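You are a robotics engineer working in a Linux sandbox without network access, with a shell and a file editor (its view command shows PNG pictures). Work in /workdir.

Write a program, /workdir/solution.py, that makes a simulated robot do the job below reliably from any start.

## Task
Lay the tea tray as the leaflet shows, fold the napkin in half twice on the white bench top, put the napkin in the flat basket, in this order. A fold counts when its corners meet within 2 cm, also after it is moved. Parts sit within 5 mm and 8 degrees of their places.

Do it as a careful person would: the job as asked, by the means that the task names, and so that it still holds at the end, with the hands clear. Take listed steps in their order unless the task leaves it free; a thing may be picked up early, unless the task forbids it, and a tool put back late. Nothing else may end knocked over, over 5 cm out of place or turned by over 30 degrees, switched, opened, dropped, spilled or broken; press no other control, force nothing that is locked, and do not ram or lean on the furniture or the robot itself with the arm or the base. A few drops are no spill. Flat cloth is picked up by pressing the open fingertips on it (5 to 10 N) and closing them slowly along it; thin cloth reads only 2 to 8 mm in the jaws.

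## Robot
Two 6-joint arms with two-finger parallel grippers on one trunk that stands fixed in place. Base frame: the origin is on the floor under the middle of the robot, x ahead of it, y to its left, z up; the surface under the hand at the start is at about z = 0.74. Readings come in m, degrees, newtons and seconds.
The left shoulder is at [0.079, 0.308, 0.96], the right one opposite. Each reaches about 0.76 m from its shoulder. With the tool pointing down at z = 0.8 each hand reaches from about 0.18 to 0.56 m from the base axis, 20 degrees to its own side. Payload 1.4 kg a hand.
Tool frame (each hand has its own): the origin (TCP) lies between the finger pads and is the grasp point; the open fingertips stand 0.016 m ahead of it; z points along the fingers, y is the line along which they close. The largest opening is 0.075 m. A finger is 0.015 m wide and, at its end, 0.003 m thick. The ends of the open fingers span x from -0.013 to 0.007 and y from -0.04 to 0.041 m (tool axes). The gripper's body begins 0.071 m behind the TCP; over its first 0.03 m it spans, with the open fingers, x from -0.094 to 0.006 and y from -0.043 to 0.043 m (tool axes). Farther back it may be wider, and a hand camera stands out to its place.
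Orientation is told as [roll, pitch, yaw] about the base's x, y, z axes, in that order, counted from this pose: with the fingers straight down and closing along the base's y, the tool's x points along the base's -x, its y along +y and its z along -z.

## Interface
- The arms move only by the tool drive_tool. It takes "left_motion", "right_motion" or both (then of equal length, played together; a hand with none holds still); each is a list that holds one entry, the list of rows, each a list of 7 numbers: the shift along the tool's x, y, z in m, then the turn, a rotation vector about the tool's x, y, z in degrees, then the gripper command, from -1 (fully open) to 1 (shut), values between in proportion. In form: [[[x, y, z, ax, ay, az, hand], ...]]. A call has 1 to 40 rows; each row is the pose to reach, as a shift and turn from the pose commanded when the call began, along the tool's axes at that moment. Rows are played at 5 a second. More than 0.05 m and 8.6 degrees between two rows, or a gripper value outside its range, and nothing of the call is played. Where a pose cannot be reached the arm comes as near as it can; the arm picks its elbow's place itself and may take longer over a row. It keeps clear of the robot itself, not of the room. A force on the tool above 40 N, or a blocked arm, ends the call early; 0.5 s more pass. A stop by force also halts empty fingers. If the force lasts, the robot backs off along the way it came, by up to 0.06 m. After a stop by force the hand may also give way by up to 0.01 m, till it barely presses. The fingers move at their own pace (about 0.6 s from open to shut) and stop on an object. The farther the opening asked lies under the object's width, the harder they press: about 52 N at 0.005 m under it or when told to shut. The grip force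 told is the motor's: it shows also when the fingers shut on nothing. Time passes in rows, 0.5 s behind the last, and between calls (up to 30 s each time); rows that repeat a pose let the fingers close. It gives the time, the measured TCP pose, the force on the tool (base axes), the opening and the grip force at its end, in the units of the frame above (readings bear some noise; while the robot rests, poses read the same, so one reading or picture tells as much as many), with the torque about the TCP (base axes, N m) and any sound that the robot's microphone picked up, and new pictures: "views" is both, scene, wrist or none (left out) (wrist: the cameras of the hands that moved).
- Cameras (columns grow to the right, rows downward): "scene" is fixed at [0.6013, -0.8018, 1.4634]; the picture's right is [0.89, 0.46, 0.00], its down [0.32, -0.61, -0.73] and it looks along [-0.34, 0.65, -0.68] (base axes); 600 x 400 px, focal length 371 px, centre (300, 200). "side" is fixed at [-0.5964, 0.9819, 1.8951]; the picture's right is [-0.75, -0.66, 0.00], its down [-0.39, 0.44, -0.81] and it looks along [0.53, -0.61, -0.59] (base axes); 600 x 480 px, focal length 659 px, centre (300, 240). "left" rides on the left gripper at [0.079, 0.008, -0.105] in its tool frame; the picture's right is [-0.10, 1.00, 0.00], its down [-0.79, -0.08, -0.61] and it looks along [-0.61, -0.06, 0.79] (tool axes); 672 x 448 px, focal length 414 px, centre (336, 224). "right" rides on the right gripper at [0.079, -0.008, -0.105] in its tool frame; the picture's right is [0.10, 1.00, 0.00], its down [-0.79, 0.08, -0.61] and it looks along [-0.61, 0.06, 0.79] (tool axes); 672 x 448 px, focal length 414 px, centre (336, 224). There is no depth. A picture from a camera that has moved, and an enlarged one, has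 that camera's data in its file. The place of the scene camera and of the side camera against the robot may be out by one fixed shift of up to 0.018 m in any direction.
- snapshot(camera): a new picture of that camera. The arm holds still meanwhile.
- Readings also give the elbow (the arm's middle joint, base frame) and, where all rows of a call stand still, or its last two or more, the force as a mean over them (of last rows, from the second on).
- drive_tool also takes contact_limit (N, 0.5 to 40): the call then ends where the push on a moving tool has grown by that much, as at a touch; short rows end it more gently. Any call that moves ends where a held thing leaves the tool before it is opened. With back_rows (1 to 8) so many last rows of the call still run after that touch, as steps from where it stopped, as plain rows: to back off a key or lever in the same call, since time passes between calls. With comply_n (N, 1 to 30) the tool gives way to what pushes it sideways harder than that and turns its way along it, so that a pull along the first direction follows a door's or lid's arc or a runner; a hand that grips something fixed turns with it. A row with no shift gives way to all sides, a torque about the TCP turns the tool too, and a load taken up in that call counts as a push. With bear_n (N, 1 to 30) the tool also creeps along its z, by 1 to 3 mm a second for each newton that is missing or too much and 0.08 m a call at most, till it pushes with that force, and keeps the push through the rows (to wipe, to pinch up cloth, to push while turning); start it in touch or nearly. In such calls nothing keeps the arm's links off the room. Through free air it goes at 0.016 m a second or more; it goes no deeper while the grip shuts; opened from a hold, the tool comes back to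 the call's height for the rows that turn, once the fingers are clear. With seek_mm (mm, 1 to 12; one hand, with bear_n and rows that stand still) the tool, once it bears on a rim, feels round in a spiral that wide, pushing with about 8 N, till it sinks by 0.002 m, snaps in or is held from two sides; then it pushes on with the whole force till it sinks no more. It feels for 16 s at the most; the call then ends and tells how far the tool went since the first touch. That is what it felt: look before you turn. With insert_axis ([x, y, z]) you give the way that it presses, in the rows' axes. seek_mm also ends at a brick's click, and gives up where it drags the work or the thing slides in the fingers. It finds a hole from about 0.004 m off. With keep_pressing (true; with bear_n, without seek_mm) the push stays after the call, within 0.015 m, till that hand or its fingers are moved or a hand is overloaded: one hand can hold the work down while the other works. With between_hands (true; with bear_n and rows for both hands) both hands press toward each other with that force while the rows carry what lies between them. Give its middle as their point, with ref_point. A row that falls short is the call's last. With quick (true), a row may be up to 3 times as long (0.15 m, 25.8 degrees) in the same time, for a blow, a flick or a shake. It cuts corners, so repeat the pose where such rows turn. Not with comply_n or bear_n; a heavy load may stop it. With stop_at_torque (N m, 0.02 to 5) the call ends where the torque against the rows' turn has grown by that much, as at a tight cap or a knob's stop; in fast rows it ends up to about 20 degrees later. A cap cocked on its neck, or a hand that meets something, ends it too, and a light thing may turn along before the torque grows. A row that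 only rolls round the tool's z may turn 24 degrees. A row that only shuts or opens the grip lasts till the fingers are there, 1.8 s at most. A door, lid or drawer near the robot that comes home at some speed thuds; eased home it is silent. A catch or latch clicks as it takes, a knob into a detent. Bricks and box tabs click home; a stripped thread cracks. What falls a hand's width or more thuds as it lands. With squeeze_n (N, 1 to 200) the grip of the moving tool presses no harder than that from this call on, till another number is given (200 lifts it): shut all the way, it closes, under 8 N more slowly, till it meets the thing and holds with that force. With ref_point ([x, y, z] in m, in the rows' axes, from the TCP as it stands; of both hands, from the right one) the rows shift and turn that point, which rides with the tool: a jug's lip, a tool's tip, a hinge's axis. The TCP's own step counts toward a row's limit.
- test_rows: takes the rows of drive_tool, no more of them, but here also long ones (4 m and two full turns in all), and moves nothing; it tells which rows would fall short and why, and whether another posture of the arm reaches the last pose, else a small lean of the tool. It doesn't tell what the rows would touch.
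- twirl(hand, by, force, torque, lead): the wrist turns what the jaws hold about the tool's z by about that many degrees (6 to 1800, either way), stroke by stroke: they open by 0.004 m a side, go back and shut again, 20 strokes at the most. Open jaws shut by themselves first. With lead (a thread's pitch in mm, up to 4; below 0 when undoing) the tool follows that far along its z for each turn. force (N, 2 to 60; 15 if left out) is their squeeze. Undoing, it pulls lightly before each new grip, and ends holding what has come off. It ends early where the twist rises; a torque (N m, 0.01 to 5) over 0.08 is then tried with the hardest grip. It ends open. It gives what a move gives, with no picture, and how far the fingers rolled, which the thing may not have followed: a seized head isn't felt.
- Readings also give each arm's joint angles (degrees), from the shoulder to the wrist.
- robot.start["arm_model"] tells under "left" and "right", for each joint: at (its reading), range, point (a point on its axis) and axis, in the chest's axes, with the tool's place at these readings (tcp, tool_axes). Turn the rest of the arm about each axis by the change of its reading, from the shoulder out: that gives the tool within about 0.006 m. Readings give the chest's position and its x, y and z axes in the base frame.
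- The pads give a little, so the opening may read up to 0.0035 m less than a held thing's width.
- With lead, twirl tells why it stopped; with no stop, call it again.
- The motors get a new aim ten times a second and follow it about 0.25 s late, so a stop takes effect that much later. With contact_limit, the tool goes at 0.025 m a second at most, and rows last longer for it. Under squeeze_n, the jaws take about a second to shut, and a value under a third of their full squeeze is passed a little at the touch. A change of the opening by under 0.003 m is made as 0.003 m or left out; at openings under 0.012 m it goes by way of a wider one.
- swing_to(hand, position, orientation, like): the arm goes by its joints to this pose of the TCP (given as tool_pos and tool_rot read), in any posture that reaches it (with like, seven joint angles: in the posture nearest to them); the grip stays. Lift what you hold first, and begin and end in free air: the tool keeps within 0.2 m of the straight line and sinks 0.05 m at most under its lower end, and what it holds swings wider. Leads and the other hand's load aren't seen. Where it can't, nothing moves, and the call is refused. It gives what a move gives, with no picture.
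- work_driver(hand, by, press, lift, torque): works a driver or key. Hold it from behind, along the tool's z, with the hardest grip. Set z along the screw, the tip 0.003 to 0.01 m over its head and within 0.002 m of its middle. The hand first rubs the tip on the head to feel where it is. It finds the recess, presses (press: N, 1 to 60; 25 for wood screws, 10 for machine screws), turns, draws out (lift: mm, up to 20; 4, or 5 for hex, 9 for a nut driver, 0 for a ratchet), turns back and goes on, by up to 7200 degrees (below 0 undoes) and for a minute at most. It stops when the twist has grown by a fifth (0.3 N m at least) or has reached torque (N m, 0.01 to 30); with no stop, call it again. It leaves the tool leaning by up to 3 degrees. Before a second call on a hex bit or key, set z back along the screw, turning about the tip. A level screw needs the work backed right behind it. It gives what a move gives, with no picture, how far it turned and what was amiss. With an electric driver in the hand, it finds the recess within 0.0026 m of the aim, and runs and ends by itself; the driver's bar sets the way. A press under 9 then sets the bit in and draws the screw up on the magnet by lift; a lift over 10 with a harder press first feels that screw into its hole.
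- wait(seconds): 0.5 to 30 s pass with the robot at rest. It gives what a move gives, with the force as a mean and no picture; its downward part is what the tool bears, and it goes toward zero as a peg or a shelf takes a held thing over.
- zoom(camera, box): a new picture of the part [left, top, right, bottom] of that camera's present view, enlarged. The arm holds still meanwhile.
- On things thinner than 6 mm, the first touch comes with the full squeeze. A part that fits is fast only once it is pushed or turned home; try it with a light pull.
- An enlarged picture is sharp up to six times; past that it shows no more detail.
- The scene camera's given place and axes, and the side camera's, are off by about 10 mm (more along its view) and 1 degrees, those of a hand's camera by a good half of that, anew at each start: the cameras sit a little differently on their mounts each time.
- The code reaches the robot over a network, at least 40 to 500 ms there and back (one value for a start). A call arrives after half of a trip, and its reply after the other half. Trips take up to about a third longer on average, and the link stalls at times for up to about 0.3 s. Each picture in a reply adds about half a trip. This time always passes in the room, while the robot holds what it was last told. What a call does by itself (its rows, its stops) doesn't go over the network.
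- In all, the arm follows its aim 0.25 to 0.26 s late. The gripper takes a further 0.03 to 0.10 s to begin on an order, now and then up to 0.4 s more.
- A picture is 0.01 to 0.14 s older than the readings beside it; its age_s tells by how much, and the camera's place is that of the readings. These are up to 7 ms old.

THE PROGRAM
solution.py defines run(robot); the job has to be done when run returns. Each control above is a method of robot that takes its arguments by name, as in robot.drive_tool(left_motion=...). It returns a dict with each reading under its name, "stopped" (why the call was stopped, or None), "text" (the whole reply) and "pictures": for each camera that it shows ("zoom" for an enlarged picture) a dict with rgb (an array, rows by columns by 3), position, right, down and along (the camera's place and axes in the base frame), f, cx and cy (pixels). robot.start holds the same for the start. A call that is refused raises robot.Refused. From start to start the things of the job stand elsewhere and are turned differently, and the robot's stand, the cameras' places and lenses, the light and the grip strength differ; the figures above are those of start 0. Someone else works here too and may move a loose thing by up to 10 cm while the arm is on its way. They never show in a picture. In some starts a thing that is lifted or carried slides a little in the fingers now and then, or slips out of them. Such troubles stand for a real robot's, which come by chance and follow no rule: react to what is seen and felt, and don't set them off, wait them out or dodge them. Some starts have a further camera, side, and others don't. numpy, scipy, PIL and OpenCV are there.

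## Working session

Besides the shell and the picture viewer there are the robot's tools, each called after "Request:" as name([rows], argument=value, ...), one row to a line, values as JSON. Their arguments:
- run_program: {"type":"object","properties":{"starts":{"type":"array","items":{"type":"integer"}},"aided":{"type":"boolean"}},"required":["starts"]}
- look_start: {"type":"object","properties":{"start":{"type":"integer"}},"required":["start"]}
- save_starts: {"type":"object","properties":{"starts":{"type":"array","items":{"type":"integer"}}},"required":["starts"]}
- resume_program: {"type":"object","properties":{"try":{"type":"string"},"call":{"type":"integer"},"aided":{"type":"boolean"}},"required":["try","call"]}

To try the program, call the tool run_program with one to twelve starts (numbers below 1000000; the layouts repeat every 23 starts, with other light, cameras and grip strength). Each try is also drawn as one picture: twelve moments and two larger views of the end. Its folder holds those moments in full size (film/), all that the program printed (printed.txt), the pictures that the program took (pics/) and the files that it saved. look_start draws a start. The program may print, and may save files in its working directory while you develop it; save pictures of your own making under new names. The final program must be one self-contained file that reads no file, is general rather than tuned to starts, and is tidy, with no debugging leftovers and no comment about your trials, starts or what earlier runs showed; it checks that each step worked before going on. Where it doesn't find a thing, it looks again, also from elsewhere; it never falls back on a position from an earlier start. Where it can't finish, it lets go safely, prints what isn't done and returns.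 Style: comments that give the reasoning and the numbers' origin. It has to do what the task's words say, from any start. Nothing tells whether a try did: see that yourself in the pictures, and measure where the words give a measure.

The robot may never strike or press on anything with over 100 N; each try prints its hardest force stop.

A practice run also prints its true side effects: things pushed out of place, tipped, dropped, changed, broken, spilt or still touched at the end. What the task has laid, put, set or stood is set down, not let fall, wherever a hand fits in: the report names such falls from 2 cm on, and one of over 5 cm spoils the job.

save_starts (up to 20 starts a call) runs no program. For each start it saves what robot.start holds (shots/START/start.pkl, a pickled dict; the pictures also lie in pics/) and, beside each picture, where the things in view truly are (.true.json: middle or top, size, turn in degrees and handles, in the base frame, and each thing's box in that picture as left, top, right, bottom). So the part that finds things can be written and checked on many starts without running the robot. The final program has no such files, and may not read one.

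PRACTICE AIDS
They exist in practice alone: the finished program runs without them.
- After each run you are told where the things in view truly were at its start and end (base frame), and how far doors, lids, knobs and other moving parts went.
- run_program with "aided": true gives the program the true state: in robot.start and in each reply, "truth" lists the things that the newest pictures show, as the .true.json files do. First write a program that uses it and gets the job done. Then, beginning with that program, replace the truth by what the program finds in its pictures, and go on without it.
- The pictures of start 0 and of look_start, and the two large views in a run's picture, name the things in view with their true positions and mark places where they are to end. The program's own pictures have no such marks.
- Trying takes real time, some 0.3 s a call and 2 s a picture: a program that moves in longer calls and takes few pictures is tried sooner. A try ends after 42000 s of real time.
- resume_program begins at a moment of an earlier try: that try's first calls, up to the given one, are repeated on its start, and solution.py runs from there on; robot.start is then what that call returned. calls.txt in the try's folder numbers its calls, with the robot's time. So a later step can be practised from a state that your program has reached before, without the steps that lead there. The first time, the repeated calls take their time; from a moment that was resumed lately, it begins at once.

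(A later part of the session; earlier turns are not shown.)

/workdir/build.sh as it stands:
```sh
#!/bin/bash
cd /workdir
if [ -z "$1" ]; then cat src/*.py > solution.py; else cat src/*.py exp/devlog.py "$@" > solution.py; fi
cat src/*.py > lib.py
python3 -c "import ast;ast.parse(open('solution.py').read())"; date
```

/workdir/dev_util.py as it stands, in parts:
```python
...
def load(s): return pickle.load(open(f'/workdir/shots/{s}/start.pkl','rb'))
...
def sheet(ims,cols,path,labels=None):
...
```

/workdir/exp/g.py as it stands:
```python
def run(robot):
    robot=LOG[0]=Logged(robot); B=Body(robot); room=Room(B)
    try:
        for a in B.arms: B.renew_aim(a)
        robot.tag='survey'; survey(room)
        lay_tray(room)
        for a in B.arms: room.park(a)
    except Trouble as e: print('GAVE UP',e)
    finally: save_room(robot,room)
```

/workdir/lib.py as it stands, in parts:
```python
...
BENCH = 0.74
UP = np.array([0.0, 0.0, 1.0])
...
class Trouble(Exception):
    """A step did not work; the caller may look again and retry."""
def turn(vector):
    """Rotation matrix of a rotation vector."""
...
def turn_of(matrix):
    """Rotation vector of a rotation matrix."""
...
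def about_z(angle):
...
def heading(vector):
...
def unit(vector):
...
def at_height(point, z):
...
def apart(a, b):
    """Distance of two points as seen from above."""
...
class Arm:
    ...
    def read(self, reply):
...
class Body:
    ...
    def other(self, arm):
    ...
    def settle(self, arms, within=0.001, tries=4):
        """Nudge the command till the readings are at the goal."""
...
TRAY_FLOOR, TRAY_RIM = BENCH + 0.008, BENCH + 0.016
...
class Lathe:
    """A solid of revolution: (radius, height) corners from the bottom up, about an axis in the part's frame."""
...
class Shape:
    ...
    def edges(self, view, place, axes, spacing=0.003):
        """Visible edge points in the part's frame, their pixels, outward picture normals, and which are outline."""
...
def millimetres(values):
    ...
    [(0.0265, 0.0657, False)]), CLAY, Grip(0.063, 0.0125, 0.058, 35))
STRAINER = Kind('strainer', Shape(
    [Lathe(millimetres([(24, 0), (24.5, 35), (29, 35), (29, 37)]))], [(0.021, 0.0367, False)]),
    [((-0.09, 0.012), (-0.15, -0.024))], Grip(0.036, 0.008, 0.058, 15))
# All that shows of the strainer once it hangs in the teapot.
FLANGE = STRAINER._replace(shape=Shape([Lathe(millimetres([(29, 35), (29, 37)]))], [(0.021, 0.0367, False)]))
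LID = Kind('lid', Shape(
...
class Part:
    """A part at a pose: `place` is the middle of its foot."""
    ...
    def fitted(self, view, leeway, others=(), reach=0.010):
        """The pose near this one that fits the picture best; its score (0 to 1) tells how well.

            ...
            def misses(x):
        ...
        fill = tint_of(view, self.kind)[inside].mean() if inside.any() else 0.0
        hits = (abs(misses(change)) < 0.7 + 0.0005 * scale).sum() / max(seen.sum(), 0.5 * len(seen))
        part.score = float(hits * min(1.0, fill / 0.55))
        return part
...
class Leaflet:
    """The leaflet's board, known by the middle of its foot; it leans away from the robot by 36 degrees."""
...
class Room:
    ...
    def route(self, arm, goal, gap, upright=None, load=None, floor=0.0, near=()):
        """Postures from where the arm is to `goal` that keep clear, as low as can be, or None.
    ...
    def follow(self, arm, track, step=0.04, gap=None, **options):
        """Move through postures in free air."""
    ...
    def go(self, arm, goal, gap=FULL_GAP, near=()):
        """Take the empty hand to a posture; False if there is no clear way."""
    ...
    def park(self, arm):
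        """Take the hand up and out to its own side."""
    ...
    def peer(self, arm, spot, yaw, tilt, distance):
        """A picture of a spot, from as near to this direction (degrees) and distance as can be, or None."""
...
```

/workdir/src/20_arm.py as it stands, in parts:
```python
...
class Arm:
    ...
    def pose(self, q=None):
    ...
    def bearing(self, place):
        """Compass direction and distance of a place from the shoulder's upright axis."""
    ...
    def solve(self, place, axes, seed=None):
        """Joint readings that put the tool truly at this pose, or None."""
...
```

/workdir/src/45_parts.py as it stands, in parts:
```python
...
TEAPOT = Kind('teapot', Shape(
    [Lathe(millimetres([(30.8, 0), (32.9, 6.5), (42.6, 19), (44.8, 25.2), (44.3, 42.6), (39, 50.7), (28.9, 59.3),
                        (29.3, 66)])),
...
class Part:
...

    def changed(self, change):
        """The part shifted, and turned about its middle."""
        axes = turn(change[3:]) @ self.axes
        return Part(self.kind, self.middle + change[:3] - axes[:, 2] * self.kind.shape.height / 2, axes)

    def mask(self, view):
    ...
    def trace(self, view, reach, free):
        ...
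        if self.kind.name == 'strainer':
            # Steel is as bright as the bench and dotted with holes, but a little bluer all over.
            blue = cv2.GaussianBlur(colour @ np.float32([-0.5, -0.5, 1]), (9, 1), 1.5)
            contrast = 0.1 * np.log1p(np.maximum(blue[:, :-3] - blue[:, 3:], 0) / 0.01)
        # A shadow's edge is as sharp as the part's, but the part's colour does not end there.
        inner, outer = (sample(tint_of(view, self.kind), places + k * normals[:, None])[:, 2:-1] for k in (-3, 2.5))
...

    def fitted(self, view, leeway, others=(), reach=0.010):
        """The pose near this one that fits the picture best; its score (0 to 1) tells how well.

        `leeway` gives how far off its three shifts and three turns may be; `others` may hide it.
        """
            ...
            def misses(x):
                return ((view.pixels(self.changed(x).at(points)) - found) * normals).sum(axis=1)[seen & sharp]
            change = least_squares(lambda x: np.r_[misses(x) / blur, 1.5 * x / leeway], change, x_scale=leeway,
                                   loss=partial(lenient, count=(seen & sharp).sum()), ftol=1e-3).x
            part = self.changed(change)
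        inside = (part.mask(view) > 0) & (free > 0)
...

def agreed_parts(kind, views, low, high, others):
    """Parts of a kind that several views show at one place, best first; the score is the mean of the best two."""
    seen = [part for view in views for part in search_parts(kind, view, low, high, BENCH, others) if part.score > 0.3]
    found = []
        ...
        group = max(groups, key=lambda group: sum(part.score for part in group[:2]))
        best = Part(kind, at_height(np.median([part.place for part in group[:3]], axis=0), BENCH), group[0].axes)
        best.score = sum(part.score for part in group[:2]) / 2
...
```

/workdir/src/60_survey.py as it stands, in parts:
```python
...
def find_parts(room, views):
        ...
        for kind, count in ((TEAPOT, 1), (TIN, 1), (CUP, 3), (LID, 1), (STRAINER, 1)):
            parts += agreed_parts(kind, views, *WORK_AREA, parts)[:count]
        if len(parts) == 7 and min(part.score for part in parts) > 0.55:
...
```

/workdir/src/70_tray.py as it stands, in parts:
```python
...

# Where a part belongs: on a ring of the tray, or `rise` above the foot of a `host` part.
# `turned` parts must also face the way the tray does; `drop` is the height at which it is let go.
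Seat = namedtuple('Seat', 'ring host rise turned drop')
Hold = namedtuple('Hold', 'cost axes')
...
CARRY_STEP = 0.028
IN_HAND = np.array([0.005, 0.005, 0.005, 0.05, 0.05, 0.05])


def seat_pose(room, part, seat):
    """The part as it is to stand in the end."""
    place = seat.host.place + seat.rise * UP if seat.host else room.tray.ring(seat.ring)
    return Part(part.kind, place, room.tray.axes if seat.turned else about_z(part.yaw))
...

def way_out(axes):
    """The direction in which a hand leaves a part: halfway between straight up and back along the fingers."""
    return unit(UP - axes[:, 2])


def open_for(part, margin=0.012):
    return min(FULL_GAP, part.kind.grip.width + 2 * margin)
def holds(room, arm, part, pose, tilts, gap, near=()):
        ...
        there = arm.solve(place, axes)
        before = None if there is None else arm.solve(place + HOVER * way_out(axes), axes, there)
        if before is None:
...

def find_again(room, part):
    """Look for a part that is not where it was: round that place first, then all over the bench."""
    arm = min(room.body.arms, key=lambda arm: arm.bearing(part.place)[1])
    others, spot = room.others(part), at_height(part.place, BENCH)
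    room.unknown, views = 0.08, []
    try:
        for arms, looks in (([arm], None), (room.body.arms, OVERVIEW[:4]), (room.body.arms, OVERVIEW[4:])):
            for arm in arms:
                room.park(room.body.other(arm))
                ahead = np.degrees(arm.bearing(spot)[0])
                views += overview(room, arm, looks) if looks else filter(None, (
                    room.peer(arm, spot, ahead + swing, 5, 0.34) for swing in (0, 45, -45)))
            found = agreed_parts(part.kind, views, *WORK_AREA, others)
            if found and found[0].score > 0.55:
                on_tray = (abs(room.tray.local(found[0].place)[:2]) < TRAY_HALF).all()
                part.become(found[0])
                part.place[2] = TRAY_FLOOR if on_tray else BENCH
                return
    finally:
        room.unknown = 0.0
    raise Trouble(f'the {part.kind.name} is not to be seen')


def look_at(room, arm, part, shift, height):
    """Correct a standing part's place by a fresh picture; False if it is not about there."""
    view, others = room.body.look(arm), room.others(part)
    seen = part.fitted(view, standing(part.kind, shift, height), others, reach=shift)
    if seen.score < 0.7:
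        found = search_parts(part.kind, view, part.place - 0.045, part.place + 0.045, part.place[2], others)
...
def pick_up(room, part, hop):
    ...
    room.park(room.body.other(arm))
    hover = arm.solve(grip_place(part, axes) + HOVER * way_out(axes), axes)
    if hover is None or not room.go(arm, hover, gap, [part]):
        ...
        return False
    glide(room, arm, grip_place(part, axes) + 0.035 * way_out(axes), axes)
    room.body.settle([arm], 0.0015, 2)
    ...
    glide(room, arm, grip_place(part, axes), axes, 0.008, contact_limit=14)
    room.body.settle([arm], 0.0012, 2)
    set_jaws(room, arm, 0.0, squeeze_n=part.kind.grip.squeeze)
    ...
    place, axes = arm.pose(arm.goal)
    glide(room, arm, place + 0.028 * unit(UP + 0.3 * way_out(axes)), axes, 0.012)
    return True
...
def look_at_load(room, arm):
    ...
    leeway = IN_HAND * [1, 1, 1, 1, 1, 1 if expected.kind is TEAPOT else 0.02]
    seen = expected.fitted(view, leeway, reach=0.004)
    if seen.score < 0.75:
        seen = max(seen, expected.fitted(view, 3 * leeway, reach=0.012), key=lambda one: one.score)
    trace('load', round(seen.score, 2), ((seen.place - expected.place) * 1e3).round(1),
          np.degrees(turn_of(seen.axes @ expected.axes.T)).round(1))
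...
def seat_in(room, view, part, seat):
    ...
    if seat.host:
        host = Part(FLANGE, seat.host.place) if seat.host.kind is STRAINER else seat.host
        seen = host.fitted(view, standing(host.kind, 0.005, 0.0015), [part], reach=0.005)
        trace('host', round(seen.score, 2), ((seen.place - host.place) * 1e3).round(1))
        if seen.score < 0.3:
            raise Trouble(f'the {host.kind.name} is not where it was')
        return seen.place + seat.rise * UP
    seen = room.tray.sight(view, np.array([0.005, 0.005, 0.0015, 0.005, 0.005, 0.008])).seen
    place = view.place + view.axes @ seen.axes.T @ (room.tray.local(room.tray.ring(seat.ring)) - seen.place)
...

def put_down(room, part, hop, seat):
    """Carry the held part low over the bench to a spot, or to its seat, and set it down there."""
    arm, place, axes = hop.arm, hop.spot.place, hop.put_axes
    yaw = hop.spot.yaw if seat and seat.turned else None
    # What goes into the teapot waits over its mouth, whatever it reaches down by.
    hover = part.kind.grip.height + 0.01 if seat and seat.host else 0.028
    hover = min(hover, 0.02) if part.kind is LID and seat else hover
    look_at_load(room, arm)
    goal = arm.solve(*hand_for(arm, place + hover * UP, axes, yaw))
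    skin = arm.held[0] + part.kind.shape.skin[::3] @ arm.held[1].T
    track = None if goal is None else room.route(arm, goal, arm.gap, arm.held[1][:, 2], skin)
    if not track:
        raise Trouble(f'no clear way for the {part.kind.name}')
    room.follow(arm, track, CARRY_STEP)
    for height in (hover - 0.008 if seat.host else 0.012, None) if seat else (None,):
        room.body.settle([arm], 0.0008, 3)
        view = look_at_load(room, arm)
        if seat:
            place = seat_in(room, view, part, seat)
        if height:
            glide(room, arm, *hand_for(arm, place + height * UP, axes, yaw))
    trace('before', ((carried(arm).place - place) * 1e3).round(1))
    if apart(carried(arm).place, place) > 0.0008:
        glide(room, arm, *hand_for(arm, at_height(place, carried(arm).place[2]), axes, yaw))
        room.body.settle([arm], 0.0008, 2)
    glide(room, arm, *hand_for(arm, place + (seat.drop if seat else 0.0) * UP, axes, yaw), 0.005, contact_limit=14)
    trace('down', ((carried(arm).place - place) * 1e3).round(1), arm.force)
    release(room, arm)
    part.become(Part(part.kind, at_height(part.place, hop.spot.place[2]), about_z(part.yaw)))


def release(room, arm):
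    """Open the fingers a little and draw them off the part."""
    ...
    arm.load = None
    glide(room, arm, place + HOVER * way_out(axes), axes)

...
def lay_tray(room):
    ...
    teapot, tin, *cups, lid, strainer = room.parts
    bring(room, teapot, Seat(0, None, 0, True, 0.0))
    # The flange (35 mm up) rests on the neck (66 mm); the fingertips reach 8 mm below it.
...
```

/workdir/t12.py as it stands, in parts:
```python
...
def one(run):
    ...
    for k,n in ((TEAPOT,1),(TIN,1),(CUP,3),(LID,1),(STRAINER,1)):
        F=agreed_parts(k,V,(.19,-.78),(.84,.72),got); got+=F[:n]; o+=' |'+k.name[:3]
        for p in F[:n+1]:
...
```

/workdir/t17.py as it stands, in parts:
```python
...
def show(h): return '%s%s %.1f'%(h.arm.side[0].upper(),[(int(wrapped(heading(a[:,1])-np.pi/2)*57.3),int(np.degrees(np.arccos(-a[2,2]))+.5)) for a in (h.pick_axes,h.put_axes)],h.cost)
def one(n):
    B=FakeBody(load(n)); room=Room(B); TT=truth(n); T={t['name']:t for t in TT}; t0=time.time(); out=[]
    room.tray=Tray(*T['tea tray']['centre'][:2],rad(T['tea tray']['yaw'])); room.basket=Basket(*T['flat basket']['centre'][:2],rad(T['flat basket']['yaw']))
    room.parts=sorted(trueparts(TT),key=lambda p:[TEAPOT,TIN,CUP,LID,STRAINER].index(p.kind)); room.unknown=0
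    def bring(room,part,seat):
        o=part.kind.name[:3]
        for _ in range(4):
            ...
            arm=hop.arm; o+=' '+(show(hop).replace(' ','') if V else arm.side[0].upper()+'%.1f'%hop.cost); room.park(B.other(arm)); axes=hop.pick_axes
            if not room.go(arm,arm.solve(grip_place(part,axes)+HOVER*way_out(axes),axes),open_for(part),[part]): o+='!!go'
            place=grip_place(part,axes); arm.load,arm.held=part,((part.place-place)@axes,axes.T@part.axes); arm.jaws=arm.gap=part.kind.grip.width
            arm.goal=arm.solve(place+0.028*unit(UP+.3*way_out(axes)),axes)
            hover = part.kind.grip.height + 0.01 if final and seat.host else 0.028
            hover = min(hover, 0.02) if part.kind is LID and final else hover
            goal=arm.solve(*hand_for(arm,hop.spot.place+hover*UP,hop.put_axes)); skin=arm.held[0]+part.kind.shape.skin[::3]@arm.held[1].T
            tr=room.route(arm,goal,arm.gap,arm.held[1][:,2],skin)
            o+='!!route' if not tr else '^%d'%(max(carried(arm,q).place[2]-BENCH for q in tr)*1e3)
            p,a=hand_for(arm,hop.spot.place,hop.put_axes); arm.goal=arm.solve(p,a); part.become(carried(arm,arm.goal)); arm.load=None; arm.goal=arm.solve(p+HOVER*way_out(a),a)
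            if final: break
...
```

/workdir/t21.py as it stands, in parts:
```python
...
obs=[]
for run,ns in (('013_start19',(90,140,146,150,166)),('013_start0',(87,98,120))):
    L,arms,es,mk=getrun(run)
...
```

```bash
cd /workdir && python3 - <<'E'
import re
p='src/45_parts.py'; s=open(p).read()
s=s.replace("""    [Lathe(millimetres([(24, 0), (24.5, 35), (29, 35), (29, 37)]))], [(0.021, 0.0367, False)]),""","""    [Lathe(millimetres([(21, 1.5), (23.2, 4), (23.2, 35), (29, 35), (29, 37)]))], [(0.0203, 0.0367, False)]),""")
s=s.replace("[Lathe(millimetres([(29, 35), (29, 37)]))], [(0.021, 0.0367, False)]))","[Lathe(millimetres([(29, 35), (29, 37)]))], STRAINER.shape.circles))")
s=s.replace("""        hits = (abs(misses(change)) < 0.7 + 0.0005 * scale).sum() / max(seen.sum(), 0.5 * len(seen))
""","""        near = 0.7 + (0.001 if self.kind.name == 'strainer' else 0.0005) * scale
        hits = (abs(misses(change)) < near).sum() / max(seen.sum(), 0.5 * len(seen))
""")
open(p,'w').write(s)
E
./build.sh exp/g.py
cat > t20.py <<'E'
from sv import *
import lib
obs=[]
for run in ('013_start19','013_start0','013_start6'):
    L,arms,es,mk=getrun(run)
    for e in es:
        if e['tag']=='strainer':
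            t=[t for t in trueparts(e['r'].get('truth') or e['last']['truth']) if t.kind is STRAINER]
            if t: obs.append((mk(e),t[0]))
ims=[]
for v,t in obs:
    k=FLANGE if .772<t.place[2]<.783 and v.gap>.062 else STRAINER
    p=Part(k,t.place,t.axes).fitted(v,np.array([.01,.01,.005,.05,.05,.001]),reach=.01); p=p.fitted(v,np.array([.01,.01,.005,.05,.05,.001]),reach=.004)
    print(v.n,round(v.gap,3),round(p.score,2),((p.place-t.place)*1e3).round(1),np.degrees(turn_of(p.axes@t.axes.T)).round(1))
    im=cv2.resize(v.rgb,None,fx=2,fy=2,interpolation=cv2.INTER_CUBIC); _,px,_,_=p.kind.shape.edges(v,p.place,p.axes)
    for u in px: cv2.circle(im,(int(u[0]*2),int(u[1]*2)),2,(255,0,0),-1)
    c=(px.mean(0)*2).astype(int).clip(0,[1340,890]); im=np.pad(im,((300,300),(300,300),(0,0))); ims.append(im[c[1]+300-200:c[1]+300+200,c[0]+300-200:c[0]+300+200][::-1,::-1])
sheet([cv2.resize(i,(200,200),interpolation=cv2.INTER_AREA) for i in ims],8,'v/a.png',[v.n for v,t in obs])
E
python3 t20.py; python3 t12.py
```

```text
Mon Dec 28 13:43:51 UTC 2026
87 0.075 0.54 [-1.9  2.8 -5.6] [-0.2  2.1 -0. ]
90 0.075 0.58 [-2.1  3.3 -4.7] [-0.1  2.6 -0. ]
98 0.075 0.59 [-0.4  1.4 -2.8] [-0.5  1.8  0. ]
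100 0.075 0.64 [ 0.4  2.4 -5.5] [-0.1  1.   0. ]
102 0.075 0.61 [-0.5  0.1 -3.9] [ 1.   1.6 -0. ]
104 0.075 0.54 [-2.8  0.4 -5.3] [-0.8  1.3  0. ]
106 0.075 0.6 [ 0.6  1.8 -3.8] [-0.7  1.8  0. ]
108 0.075 0.65 [ 0.2  2.1 -5.5] [-0.1  0.8  0. ]
110 0.075 0.66 [ 0.1 -1.  -5.1] [ 0.3  1.3 -0. ]
112 0.075 0.57 [-1.7  0.7 -6. ] [-0.4  1.7  0. ]
116 0.075 0.54 [-0.5  4.  -5. ] [-0.4  2.  -0. ]
122 0.075 0.62 [-0.4  2.1 -3.3] [ 0.3  2.1 -0. ]
124 0.075 0.66 [ 0.8  2.1 -4.8] [-0.1  1.  -0. ]
126 0.075 0.62 [-1.2  0.2 -3.4] [ 0.4  1.7 -0. ]
128 0.075 0.53 [-2.2  1.1 -5.3] [-0.7  1.1  0. ]
130 0.075 0.62 [ 1.3  2.5 -4.4] [0.2 1.7 0. ]
132 0.075 0.59 [ 0.1  2.1 -5.1] [-0.2  0.9 -0. ]
134 0.075 0.63 [ 0.5 -0.4 -4.9] [ 0.9  1.7 -0. ]
136 0.075 0.56 [-1.8  0.8 -6. ] [-0.3  1.7  0. ]
140 0.075 0.59 [-0.7  4.5 -5. ] [-0.4  2.  -0. ]
146 0.058 0.56 [-9.8 -3.4  2.7] [-2.3  7.7  0. ]
150 0.058 0.35 [-3.2 -6.2 -1.8] [ 1.8  1.  -0. ]
158 0.074 0.77 [-2.3 -4.7  2.8] [-1.4  0.7  0. ]
161 0.074 0.78 [-3.4 -5.6  2.9] [-1.5  0.1  0. ]
166 0.058 0.84 [-3.9 -3.6  3.9] [-1.1  0.3  0. ]
171 0.058 0.96 [ 1.3 -0.4  0.6] [-0.4  1.5 -0. ]
174 0.058 0.89 [1.  0.6 1.3] [-0.6  2.5 -0. ]
181 0.068 0.79 [0.9 1.4 0.8] [-0.4  0.4  0. ]
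85 0.075 0.78 [ 0.3  1.9 -3.7] [-0.1 -0.2  0. ]
87 0.075 0.82 [ 0.7  2.  -3.9] [-0.6 -0.7  0. ]
93 0.058 0.67 [ 1.4  2.1 -1.6] [ 1.9 -1.6 -0. ]
98 0.058 0.72 [-1.   4.6 -0.2] [0.4 2.5 0. ]
105 0.074 0.76 [-0.1 -8.4  2.5] [-2.2 -0.4 -0. ]
109 0.074 0.72 [-1.5 -7.6  3.6] [-1.2  0.4  0. ]
115 0.058 0.77 [ 0.  -5.2  4.1] [-0.7 -0.8 -0. ]
120 0.058 0.88 [0.3 0.3 0.2] [-1.3  1.9 -0. ]
125 0.058 0.85 [ 1.7 -0.3 -0.6] [-1.3  1.5  0. ]
132 0.068 0.74 [0.7 0.5 0.4] [-0.1  0.8  0. ]
86 0.075 0.88 [ 3.5  3.9 -5.6] [-0.8 -0.7 -0. ]
88 0.075 0.7 [ 2.9  3.6 -5.3] [-1.  -0.5 -0. ]
94 0.058 0.68 [ 6.1  4.8 -4.9] [-1.4 -1.7 -0. ]
99 0.058 0.81 [ 2.7  7.2 -1.5] [ 0.6  0.3 -0. ]
108 0.074 0.92 [-2.7 -7.8 -1.4] [-4.6 -2.4 -0. ]
111 0.074 0.93 [-6.6 -5.   1.6] [-1.1  1.1  0. ]
117 0.057 0.99 [-5.8 -2.7  3.4] [ 0.5 -0.   0. ]
120 0.057 0.77 [1.2 2.8 1.3] [-0.2  1.1  0. ]
122 0.057 0.76 [5.9 0.  0. ] [-2.3 -4.6  0. ]
127 0.068 0.78 [1.7 1.6 0.2] [-0.4  0.4  0. ]
0 |tea 0.88/4/0 |tin 1.00/7 0.22/73 |cup 0.97/3 0.96/3 0.95/7 0.16/48 |lid 1.00/5 0.32/497 |str 0.83/4 9s lab 17? -86? 31? 60? 50? 11? 35? 50? -1 0
2 |tea 0.90/3/-0 |tin 0.93/3 0.25/41 |cup 0.95/4 0.95/2 0.89/2 |lid 1.00/3 0.21/384 |str 0.93/2 0.18/347 9s lab -1 -1
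6 |tea 0.92/10/1 0.16/104/62 |tin 1.00/4 0.45/39 |cup 0.96/1 0.96/8 0.95/6 |lid 0.93/4 0.24/234 |str 0.71/12 0.16/59 8s lab 27? 35? 28? -73? -3? 46? 3? 0 -7? 92? 0 0
8 |tea 0.89/9/1 |tin 0.97/9 0.17/68 |cup 0.97/6 0.95/10 0.94/8 0.22/40 |lid 1.00/9 0.20/448 |str 0.78/6 0.19/456 8s lab -1 -1 -2 -1 -4 1 0?
11 |tea 0.91/1/1 |tin 0.94/1 0.27/86 |cup 0.96/4 0.96/4 0.95/9 0.17/58 |lid 1.00/3 0.27/435 |str 0.83/9 0.21/360 9s lab 2? 0 1 0 1 3 -2 -3
14 |tea 0.88/3/0 |tin 0.99/7 0.24/45 |cup 0.97/4 0.96/2 0.96/8 0.16/66 |lid 1.00/7 0.32/262 |str 0.70/4 0.35/1109 9s lab 0 0 -1 0 0 0 0 -59? -38? -57?
15 |tea 0.93/5/1 0.22/82/3 |tin 0.99/10 0.23/170 |cup 0.96/2 0.94/6 0.92/6 0.24/138 |lid 1.00/2 0.26/595 |str 0.80/6 0.40/322 10s lab -35? -12? -10? -40? -3? 40?
18 |tea 0.92/7/-1 |tin 0.97/8 0.43/69 |cup 0.96/12 0.95/2 0.91/2 |lid 0.94/8 |str 0.75/2 9s lab -1 -2 1 -2 0 0? 0 1
19 |tea 0.90/3/0 |tin 0.90/8 |cup 0.95/1 0.95/1 0.94/5 |lid 0.99/2 0.28/239 |str 0.64/3 9s lab 4 4
20 |tea 0.95/3/0 |tin 0.97/7 0.45/77 |cup 0.97/5 0.93/3 0.89/5 0.15/45 |lid 0.95/5 0.26/395 |str 0.81/4 0.20/1001 8s lab 0 12? 0 -1 -1 2 -2 -1 2
21 |tea 0.89/2/7 |tin 0.97/7 0.21/65 |cup 0.96/4 0.95/5 0.94/6 |lid 1.00/8 0.16/628 |str 0.79/3 0.21/945 10s lab 2 1 1 0 1 1 1
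```

View /workdir/v/a.png

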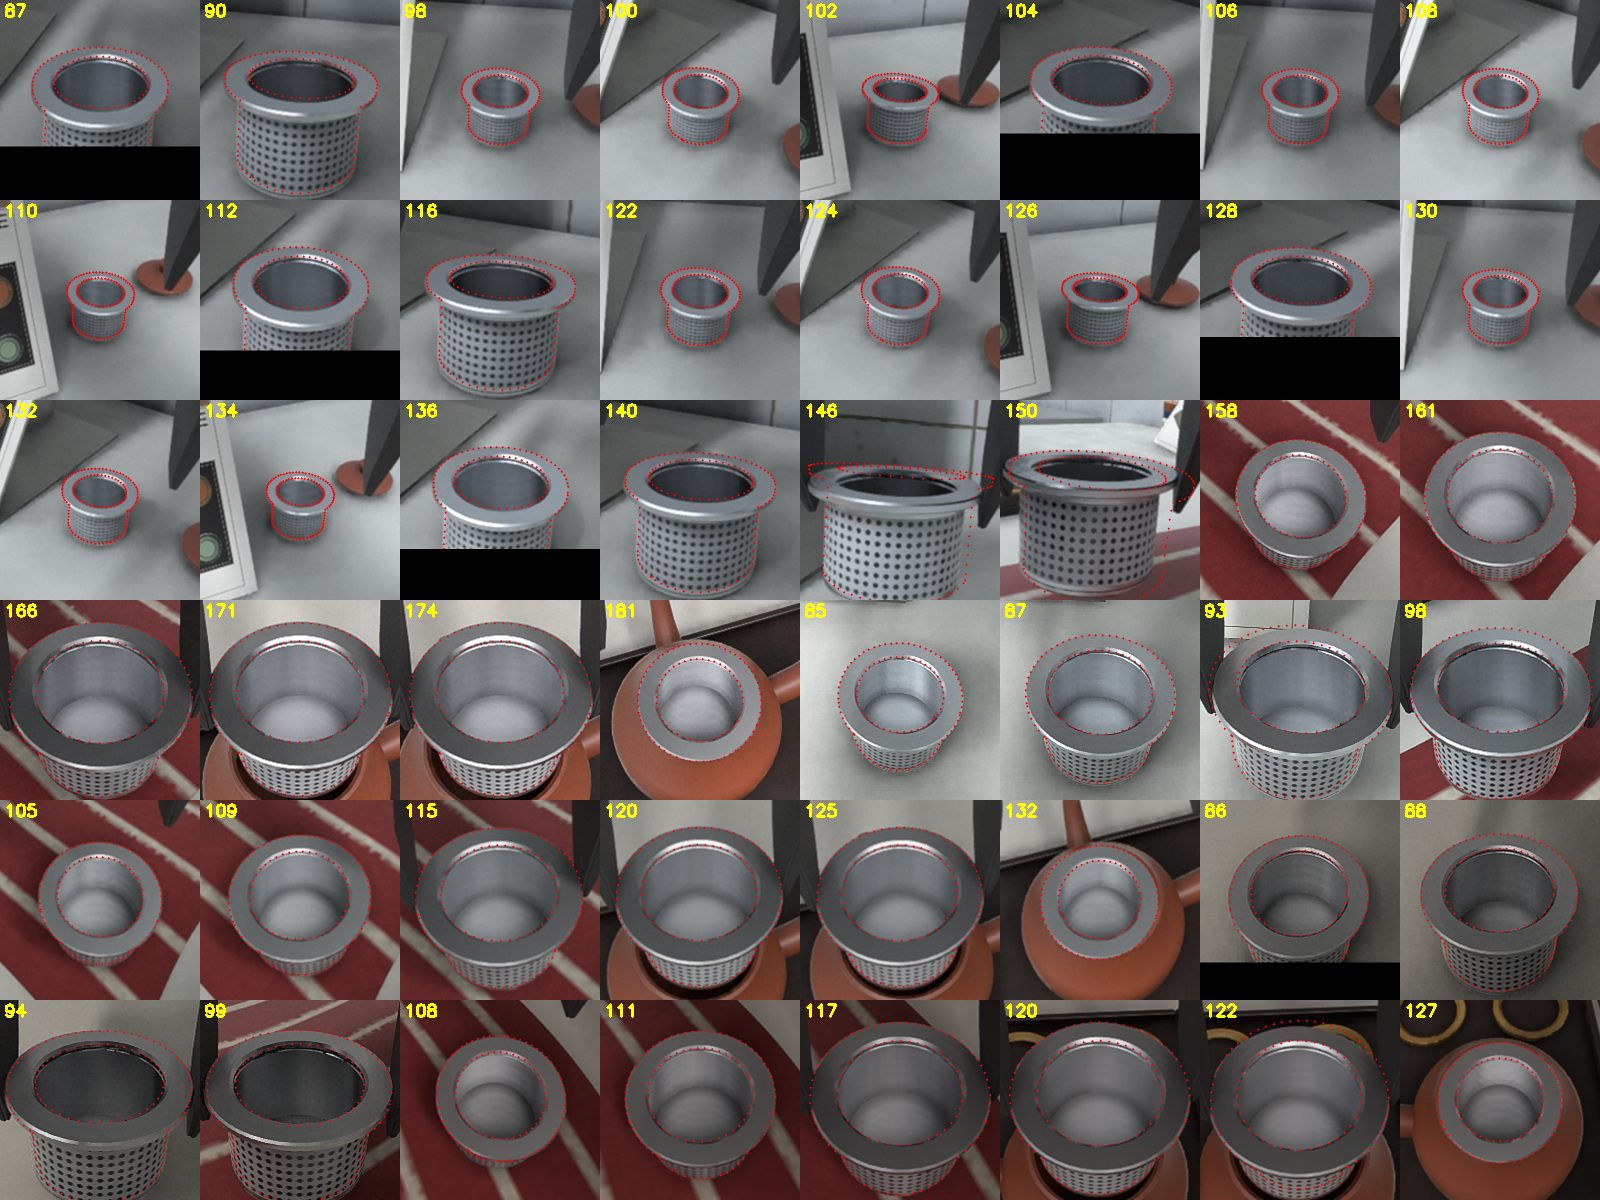

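```bash
cd /workdir && python3 - <<'E'
p='src/45_parts.py'; s=open(p).read()
s=s.replace("""            # Steel is as bright as the bench and dotted with holes, but a little bluer all over.
            blue = cv2.GaussianBlur(colour @ np.float32([-0.5, -0.5, 1]), (9, 1), 1.5)
            contrast = 0.1 * np.log1p(np.maximum(blue[:, :-3] - blue[:, 3:], 0) / 0.01)
""","""            # Its steel is as bright as the bench, and dotted with holes below the flange, but a little bluer.
            blue = cv2.GaussianBlur(colour @ np.float32([-0.5, -0.5, 1]), (9, 1), 1.5)
            contrast = (0.1 * np.log1p(np.maximum(blue[:, :-3] - blue[:, 3:], 0) / 0.01)
                        + 0.5 * contrast * (points[:, 2:] > 0.0345))
""")
s=s.replace("""    def changed(self, change):
        \"\"\"The part shifted, and turned about its middle.\"\"\"
        axes = turn(change[3:]) @ self.axes
        return Part(self.kind, self.middle + change[:3] - axes[:, 2] * self.kind.shape.height / 2, axes)
""","""    def changed(self, change, frame):
        \"\"\"The part shifted along the axes of `frame`, and turned about them round its middle.\"\"\"
        axes = turn(frame @ change[3:]) @ self.axes
        return Part(self.kind, self.middle + frame @ change[:3] - axes[:, 2] * self.kind.shape.height / 2, axes)
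""")
s=s.replace("def fitted(self, view, leeway, others=(), reach=0.010):","def fitted(self, view, leeway, others=(), reach=0.010, frame=np.eye(3)):")
s=s.replace("`leeway` gives how far off its three shifts and three turns may be; `others` may hide it.","`leeway` gives how far off its three shifts and three turns in `frame` may be; `others` may hide it.")
s=s.replace("self.changed(x).at(points)","self.changed(x, frame).at(points)").replace("part = self.changed(change)","part = self.changed(change, frame)")
open(p,'w').write(s)
E
./build.sh exp/g.py; python3 t20.py | awk '{printf "%s | ", $0} NR%3==0 {print ""}'
```

```text
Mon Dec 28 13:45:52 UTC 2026
87 0.075 0.96 [-2.8  2.6 -5.4] [-0.5  0.8 -0. ] | 90 0.075 0.9 [-0.4  3.5 -5.8] [-0.2  0.7 -0. ] | 98 0.075 0.93 [ 1.4  1.4 -4.1] [-0.5 -0.3  0. ] | 
100 0.075 0.93 [ 0.4  2.3 -5.5] [0.4 0.1 0. ] | 102 0.075 0.94 [ 3.3 -2.4 -6.3] [-0.1  0.3 -0. ] | 104 0.075 0.96 [-3.   0.3 -5.5] [-0.3  0.8  0. ] | 
106 0.075 0.94 [ 1.1  1.7 -4.2] [-0.6 -0.1 -0. ] | 108 0.075 0.92 [ 0.6  2.3 -5.8] [0.2 0.  0. ] | 110 0.075 0.98 [ 0.9 -1.6 -5.7] [-0.7 -0.1 -0. ] | 
112 0.075 0.93 [-1.8  0.8 -6.2] [-0.1  0.4  0. ] | 116 0.075 0.87 [ 0.6  4.5 -5.7] [-0.1  0.7 -0. ] | 122 0.075 0.94 [ 1.5  1.9 -4.6] [-0.3 -0.3 -0. ] | 
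124 0.075 0.94 [ 1.1  2.2 -5.1] [ 0.1 -0.   0. ] | 126 0.075 0.94 [ 0.3 -0.7 -4.5] [-0.3  0.8 -0. ] | 128 0.075 0.97 [-2.6  0.8 -5.5] [-0.2  0.7  0. ] | 
130 0.075 0.95 [ 2.3  2.3 -5.2] [-0.1 -0.3 -0. ] | 132 0.075 0.9 [ 0.4  2.3 -5.5] [ 0.2 -0.1  0. ] | 134 0.075 0.93 [ 0.8 -0.7 -5.1] [-0.5  0.1 -0. ] | 
136 0.075 0.93 [-1.4  1.  -6.5] [ 0.3  0.4 -0. ] | 140 0.075 0.87 [ 0.3  4.8 -5.7] [-0.1  0.6 -0. ] | 146 0.058 0.85 [ 4.1  3.8 -3.6] [-0.4  0.8 -0. ] | 
150 0.058 0.69 [ 0.2  2.4 -2.8] [-0.6  0.5  0. ] | 158 0.074 0.88 [-2.1 -4.2  3.4] [-1.1  0.1  0. ] | 161 0.074 0.88 [-3.8 -5.1  3.5] [-1.1  0.3  0. ] | 
166 0.058 0.9 [-3.8 -3.3  4. ] [-0.9  0.1  0. ] | 171 0.058 1.0 [ 1.  -0.3  1.5] [-0.7  1.4 -0. ] | 174 0.058 0.94 [0.8 0.5 2. ] [-1.   2.6 -0. ] | 
181 0.068 1.0 [1.3 1.7 0.8] [-0.  -0.3 -0. ] | 85 0.075 0.89 [-0.2  1.7 -3.3] [-0.1 -0.1  0. ] | 87 0.075 0.89 [ 0.1  1.9 -3.4] [-0.5 -0.3 -0. ] | 
93 0.058 0.73 [ 2.3 -0.4 -3.8] [-1.1 -0.7  0. ] | 98 0.058 0.92 [-1.3  4.5 -0.1] [0.4 2.5 0. ] | 105 0.074 0.91 [ 0.2 -8.1  2.9] [-2.1 -1.2 -0. ] | 
109 0.074 0.93 [-1.8 -7.3  4. ] [-1.1  0.5  0. ] | 115 0.058 0.91 [ 0.1 -5.1  4.1] [-0.7 -1.  -0. ] | 120 0.058 0.96 [0.  0.6 1. ] [-1.1  2.   0. ] | 
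125 0.058 0.93 [ 1.2 -0.3  0.3] [-1.3  1.6  0. ] | 132 0.068 1.0 [1.3 0.7 0.2] [ 0.2 -0.1 -0. ] | 86 0.075 0.97 [ 2.3  4.1 -4.2] [-0.6 -0.4  0. ] | 
88 0.075 0.89 [ 1.9  3.9 -4.5] [-0.6 -0.2  0. ] | 94 0.058 0.86 [ 4.2  5.3 -3.8] [-0.4 -1.7 -0. ] | 99 0.058 0.96 [ 1.9  5.4 -0.4] [-0.8  0.6  0. ] | 
108 0.074 0.95 [-4.2 -6.3  0.2] [-3.  -0.9  0. ] | 111 0.074 0.98 [-6.7 -4.9  1.7] [-1.1  0.9  0. ] | 117 0.057 1.0 [-5.8 -2.6  3.5] [ 0.5 -0.2 -0. ] | 
120 0.057 0.92 [1.2 2.9 1.2] [-0.   1.1  0. ] | 122 0.057 0.81 [ 4.7 -0.8  0.9] [-3.6 -3.6  0.1] | 127 0.068 1.0 [1.9 1.6 0.2] [-0.2 -0.1 -0. ] | 
```

View /workdir/v/a.png

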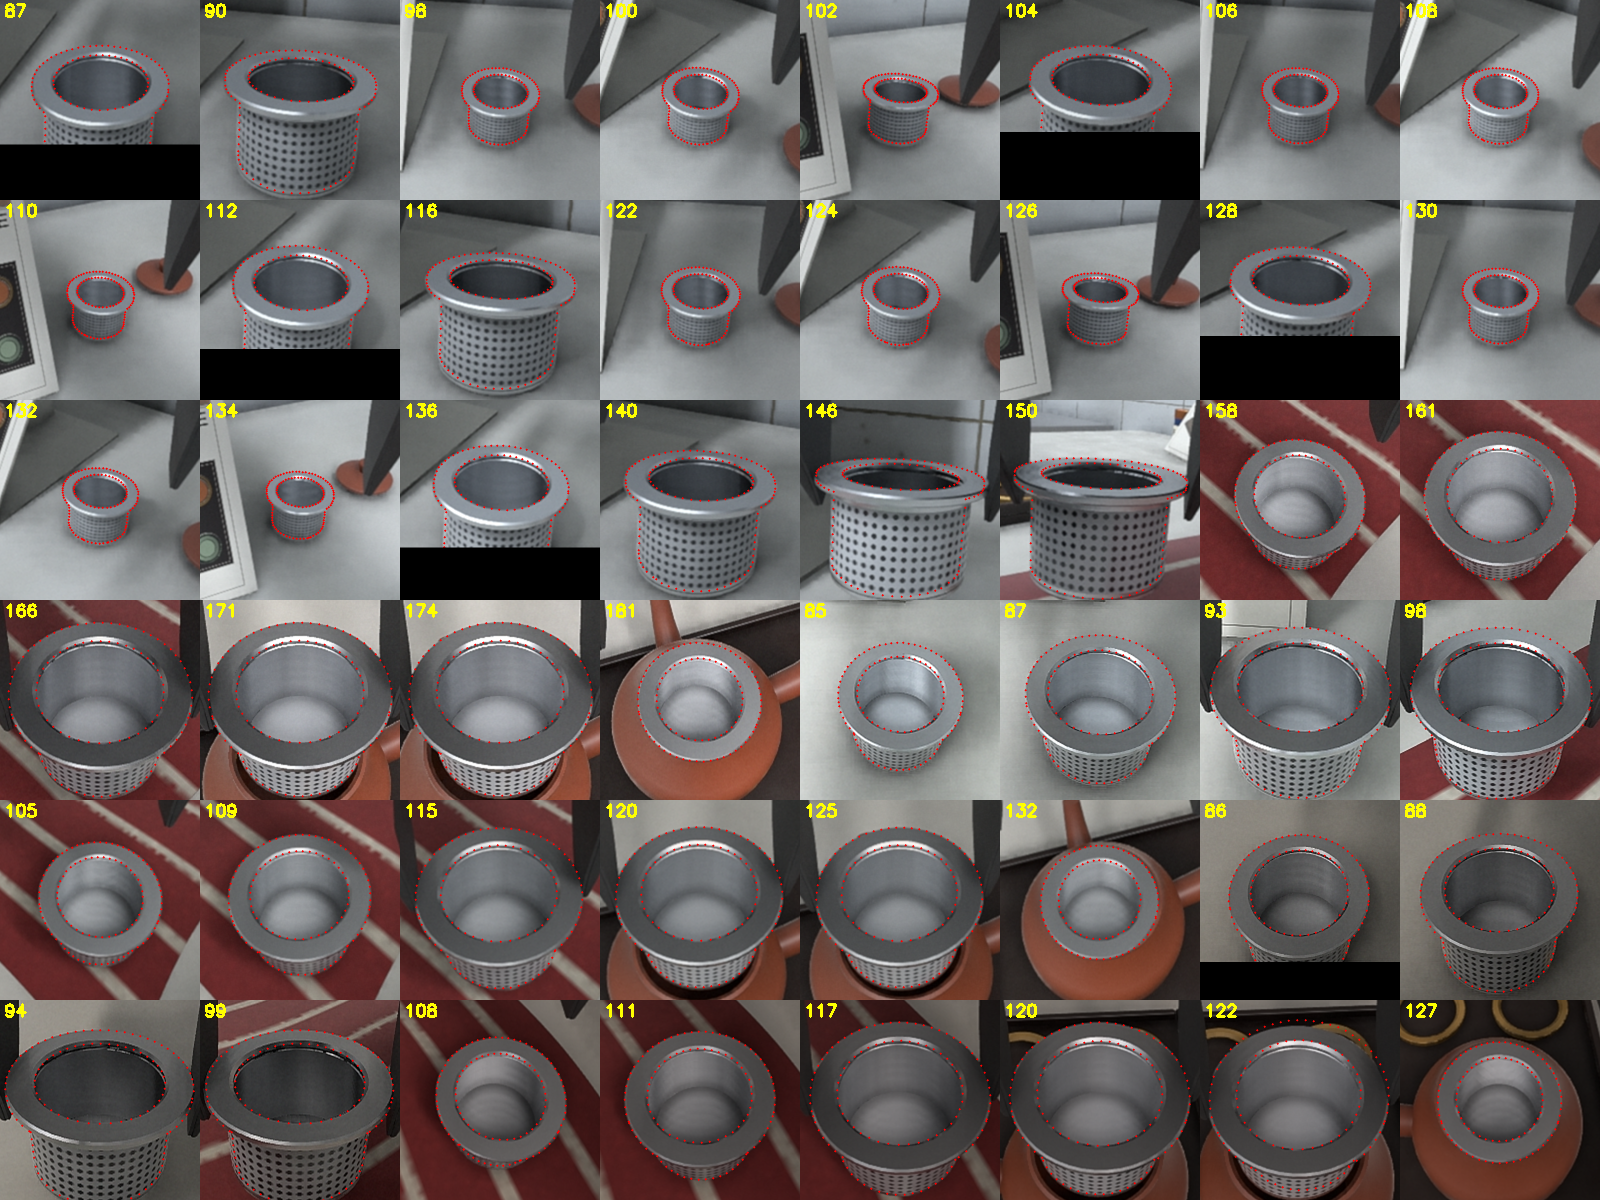

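```bash
cd /workdir && python3 - <<'E'
p='src/70_tray.py'; s=open(p).read()
def rep(a,b,n=1):
    global s
    assert s.count(a)>=1,(a,s.count(a))
    s=s.replace(a,b)
rep("""# Where a part belongs: on a ring of the tray, or `rise` above the foot of a `host` part.
# `turned` parts must also face the way the tray does; `drop` is the height at which it is let go.
Seat = namedtuple('Seat', 'ring host rise turned drop')""","""# Where a part belongs: on a ring of the tray, or at `offset` from the foot of its `host`, the teapot.
# `turned` parts must also face the way the tray does. It waits `hover` above that and is let go at `drop`.
Seat = namedtuple('Seat', 'ring turned host offset hover drop', defaults=(0, False, None, 0, 0.028, 0.0))""")
rep("seat.host.place + seat.rise * UP if seat.host","seat.host.place + seat.offset if seat.host")
rep('''def way_out(axes):
    """The direction in which a hand leaves a part: halfway between straight up and back along the fingers."""
    return unit(UP - axes[:, 2])


''','')
rep("place + HOVER * way_out(axes), axes, there","place - HOVER * axes[:, 2], axes, there")
rep("grip_place(part, axes) + HOVER * way_out(axes)","grip_place(part, axes) - HOVER * axes[:, 2]")
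rep("grip_place(part, axes) + 0.035 * way_out(axes)","grip_place(part, axes) - 0.035 * axes[:, 2]")
rep("unit(UP + 0.3 * way_out(axes))","unit(UP - 0.2 * axes[:, 2])")
rep("place + HOVER * way_out(axes), axes)","place - HOVER * axes[:, 2], axes)")
rep("""IN_HAND = np.array([0.005, 0.005, 0.005, 0.05, 0.05, 0.05])
""","""# How far a part may sit off in the fingers (ahead, sideways, up): the jaws centre it, but it can swing between them.
IN_HAND = np.array([0.004, 0.001, 0.004, 0.02, 0.06, 0.05])
""")
rep("""    seen = expected.fitted(view, leeway, reach=0.004)
    if seen.score < 0.75:
        seen = max(seen, expected.fitted(view, 3 * leeway, reach=0.012), key=lambda one: one.score)
""","""    frame = about_z(heading(arm.pose()[1][:, 1]) - np.pi / 2)
    seen = expected.fitted(view, leeway, reach=0.004, frame=frame)
    if seen.score < 0.8:
        seen = max(seen, expected.fitted(view, 3 * leeway, reach=0.012, frame=frame), key=lambda one: one.score)
""")
rep("""        host = Part(FLANGE, seat.host.place) if seat.host.kind is STRAINER else seat.host
        seen = host.fitted(view, standing(host.kind, 0.005, 0.0015), [part], reach=0.005)
        trace('host', round(seen.score, 2), ((seen.place - host.place) * 1e3).round(1))
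        if seen.score < 0.3:
            raise Trouble(f'the {host.kind.name} is not where it was')
        return seen.place + seat.rise * UP
""","""        covers = [Part(FLANGE, other.place) for other in hosts(room, seat) if other.kind is STRAINER and other is not part]
        seen = seat.host.fitted(view, standing(TEAPOT, 0.005, 0.0015), [part, *covers], reach=0.005)
        trace('host', round(seen.score, 2), ((seen.place - seat.host.place) * 1e3).round(1))
        if seen.score < 0.3:
            raise Trouble('the teapot is not where it was')
        return seen.place + seat.offset
""")
a=s.index("def put_down("); b=s.index("def release(")
s=s[:a]+'''def put_down(room, part, hop, seat):
    """Carry the held part low over the bench to a spot, or to its seat, and set it down there."""
    arm, place, axes = hop.arm, hop.spot.place, hop.put_axes
    yaw = hop.spot.yaw if seat and seat.turned else None
    hover, drop = (seat.hover, seat.drop) if seat else (Seat().hover, 0.0)
    look_at_load(room, arm)
    goal = arm.solve(*hand_for(arm, place + hover * UP, axes, yaw))
    skin = arm.held[0] + part.kind.shape.skin[::3] @ arm.held[1].T
    track = None if goal is None else room.route(arm, goal, arm.gap, arm.held[1][:, 2], skin)
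    if not track:
        raise Trouble(f'no clear way for the {part.kind.name}')
    room.follow(arm, track, CARRY_STEP)
    # Over a seat the hand looks, comes nearer, and looks again.
    for height in (hover - 0.007 if seat.host else 0.010,) * 2 if seat else (0.010,):
        view = look_at_load(room, arm)
        if seat:
            place = seat_in(room, view, part, seat)
        glide(room, arm, *hand_for(arm, place + height * UP, axes, yaw))
        room.body.settle([arm], 0.0008, 3)
    trace('before', ((carried(arm).place - place) * 1e3).round(1))
    # The joints' friction leads the hand astray on the way down, so it is set right once more just short of the end.
    glide(room, arm, *hand_for(arm, place + (drop + 0.004) * UP, axes, yaw), 0.005, contact_limit=14)
    room.body.settle([arm], 0.0008, 2)
    glide(room, arm, *hand_for(arm, place + drop * UP, axes, yaw), 0.005, contact_limit=14)
    trace('down', ((carried(arm).place - place) * 1e3).round(1), arm.force)
    release(room, arm)
    part.become(Part(part.kind, at_height(part.place, hop.spot.place[2]), about_z(part.yaw)))


'''+s[b:]
a=s.index("def find_again("); b=s.index("def look_at(")
s=s[:a]+'''def find_again(room, part):
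    """Look for a part that is not where it was: round that place first, then all over the bench."""
    arm = min(room.body.arms, key=lambda arm: arm.bearing(part.place)[1])
    others, spot = room.others(part), at_height(part.place, BENCH)
    room.unknown, views = 0.08, []
    try:
        for arms, looks in (([arm], None), (room.body.arms, OVERVIEW[:4]), (room.body.arms, OVERVIEW[4:])):
            for arm in arms:
                room.park(room.body.other(arm))
                ahead = np.degrees(arm.bearing(spot)[0])
                views += overview(room, arm, looks) if looks else filter(None, (
                    room.peer(arm, spot, ahead + swing, 5, 0.32) for swing in (0, 45, -45)))
            found = [one for level in levels_for(room, part)
                     for one in agreed_parts(part.kind, views, *level, others)]
            if found and max(one.score for one in found) > 0.55:
                part.become(max(found, key=lambda one: one.score))
                return
    finally:
        room.unknown = 0.0
    raise Trouble(f'the {part.kind.name} is not to be seen')


def levels_for(room, part):
    """Where a part may stand: (corner, corner, height) of the bench and of the tray."""
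    return [(*WORK_AREA, BENCH), (room.tray.place - 0.16, room.tray.place + 0.16, TRAY_FLOOR)]


'''+s[b:]
a=s.index("    bring(room, teapot, Seat(")
s=s[:a]+'''    bring(room, teapot, Seat(0, turned=True))
    # The flange (35 mm up) rests on the neck (66 mm); the fingertips reach 8 mm below it.
    bring(room, strainer, Seat(host=teapot, offset=0.031 * UP, hover=0.046, drop=0.009))
    # The lid's rim (6.5 mm up) rests on the flange's top (37 mm).
    bring(room, lid, Seat(host=teapot, offset=strainer.place - teapot.place + 0.0305 * UP, hover=0.02))
    bring(room, tin, Seat(1, turned=True))
    cups.sort(key=lambda cup: apart(cup.place, room.tray.place))
    for cup, ring in zip(cups, (3, 2, 4)):
        bring(room, cup, Seat(ring))
'''
rep("room.body.settle([arm], 0.0012, 2)","room.body.settle([arm], 0.001, 3)")
open(p,'w').write(s)
p='src/45_parts.py'; s=open(p).read()
rep("def agreed_parts(kind, views, low, high, others):","def agreed_parts(kind, views, low, high, level, others):")
rep("search_parts(kind, view, low, high, BENCH, others)","search_parts(kind, view, low, high, level, others)")
rep("axis=0), BENCH), group[0].axes)","axis=0), level), group[0].axes)")
open(p,'w').write(s)
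p='src/60_survey.py'; s=open(p).read()
rep("agreed_parts(kind, views, *WORK_AREA, parts)","agreed_parts(kind, views, *WORK_AREA, BENCH, parts)")
open(p,'w').write(s)
p='t17.py'; s=open(p).read()
rep("HOVER*way_out(axes)","-HOVER*axes[:,2]"); rep(".3*way_out(axes)","-.2*axes[:,2]"); rep("HOVER*way_out(a)","-HOVER*a[:,2]")
rep("""            hover = part.kind.grip.height + 0.01 if final and seat.host else 0.028
            hover = min(hover, 0.02) if part.kind is LID and final else hover
""","""            hover = seat.hover if final else 0.028
""")
rep("room.unknown=0\n","room.unknown=0\n    room.leaflet=Leaflet(*LEAF[n]) if n in LEAF else Leaflet([.69,0,BENCH],0.,.001)\n")
rep("def one(n):","LEAF=pickle.load(open('leaf.pkl','rb'))\ndef one(n):")
open(p,'w').write(s)
E
sed -i 's/agreed_parts(k,V,(.19,-.78),(.84,.72),got)/agreed_parts(k,V,(.19,-.78),(.84,.72),BENCH,got)/' t12.py
./build.sh exp/g.py; python3 -c "
import pickle;print(pickle.load(open('leaf.pkl','rb')))"
```

```text
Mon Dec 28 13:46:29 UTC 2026
{0: (array([ 0.648, -0.135,  0.74 ]), np.float64(0.0)), 2: (array([0.68 , 0.035, 0.74 ]), np.float64(0.0)), 6: (array([0.664, 0.16 , 0.74 ]), np.float64(0.0)), 8: (array([0.672, 0.02 , 0.74 ]), np.float64(0.0)), 11: (array([0.6532336 , 0.09986295, 0.74      ]), np.float64(-0.05235987755982989)), 14: (array([ 0.67304672, -0.01997259,  0.74      ]), np.float64(0.05235987755982989)), 15: (array([0.67477214, 0.1185226 , 0.74      ]), np.float64(-0.15707963267948966)), 18: (array([ 0.72 , -0.145,  0.74 ]), np.float64(0.0)), 19: (array([ 0.67016824, -0.03495203,  0.74      ]), np.float64(-0.05235987755982989)), 20: (array([ 0.648, -0.09 ,  0.74 ]), np.float64(0.0)), 21: (array([0.664, 0.07 , 0.74 ]), np.float64(0.0))}
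```

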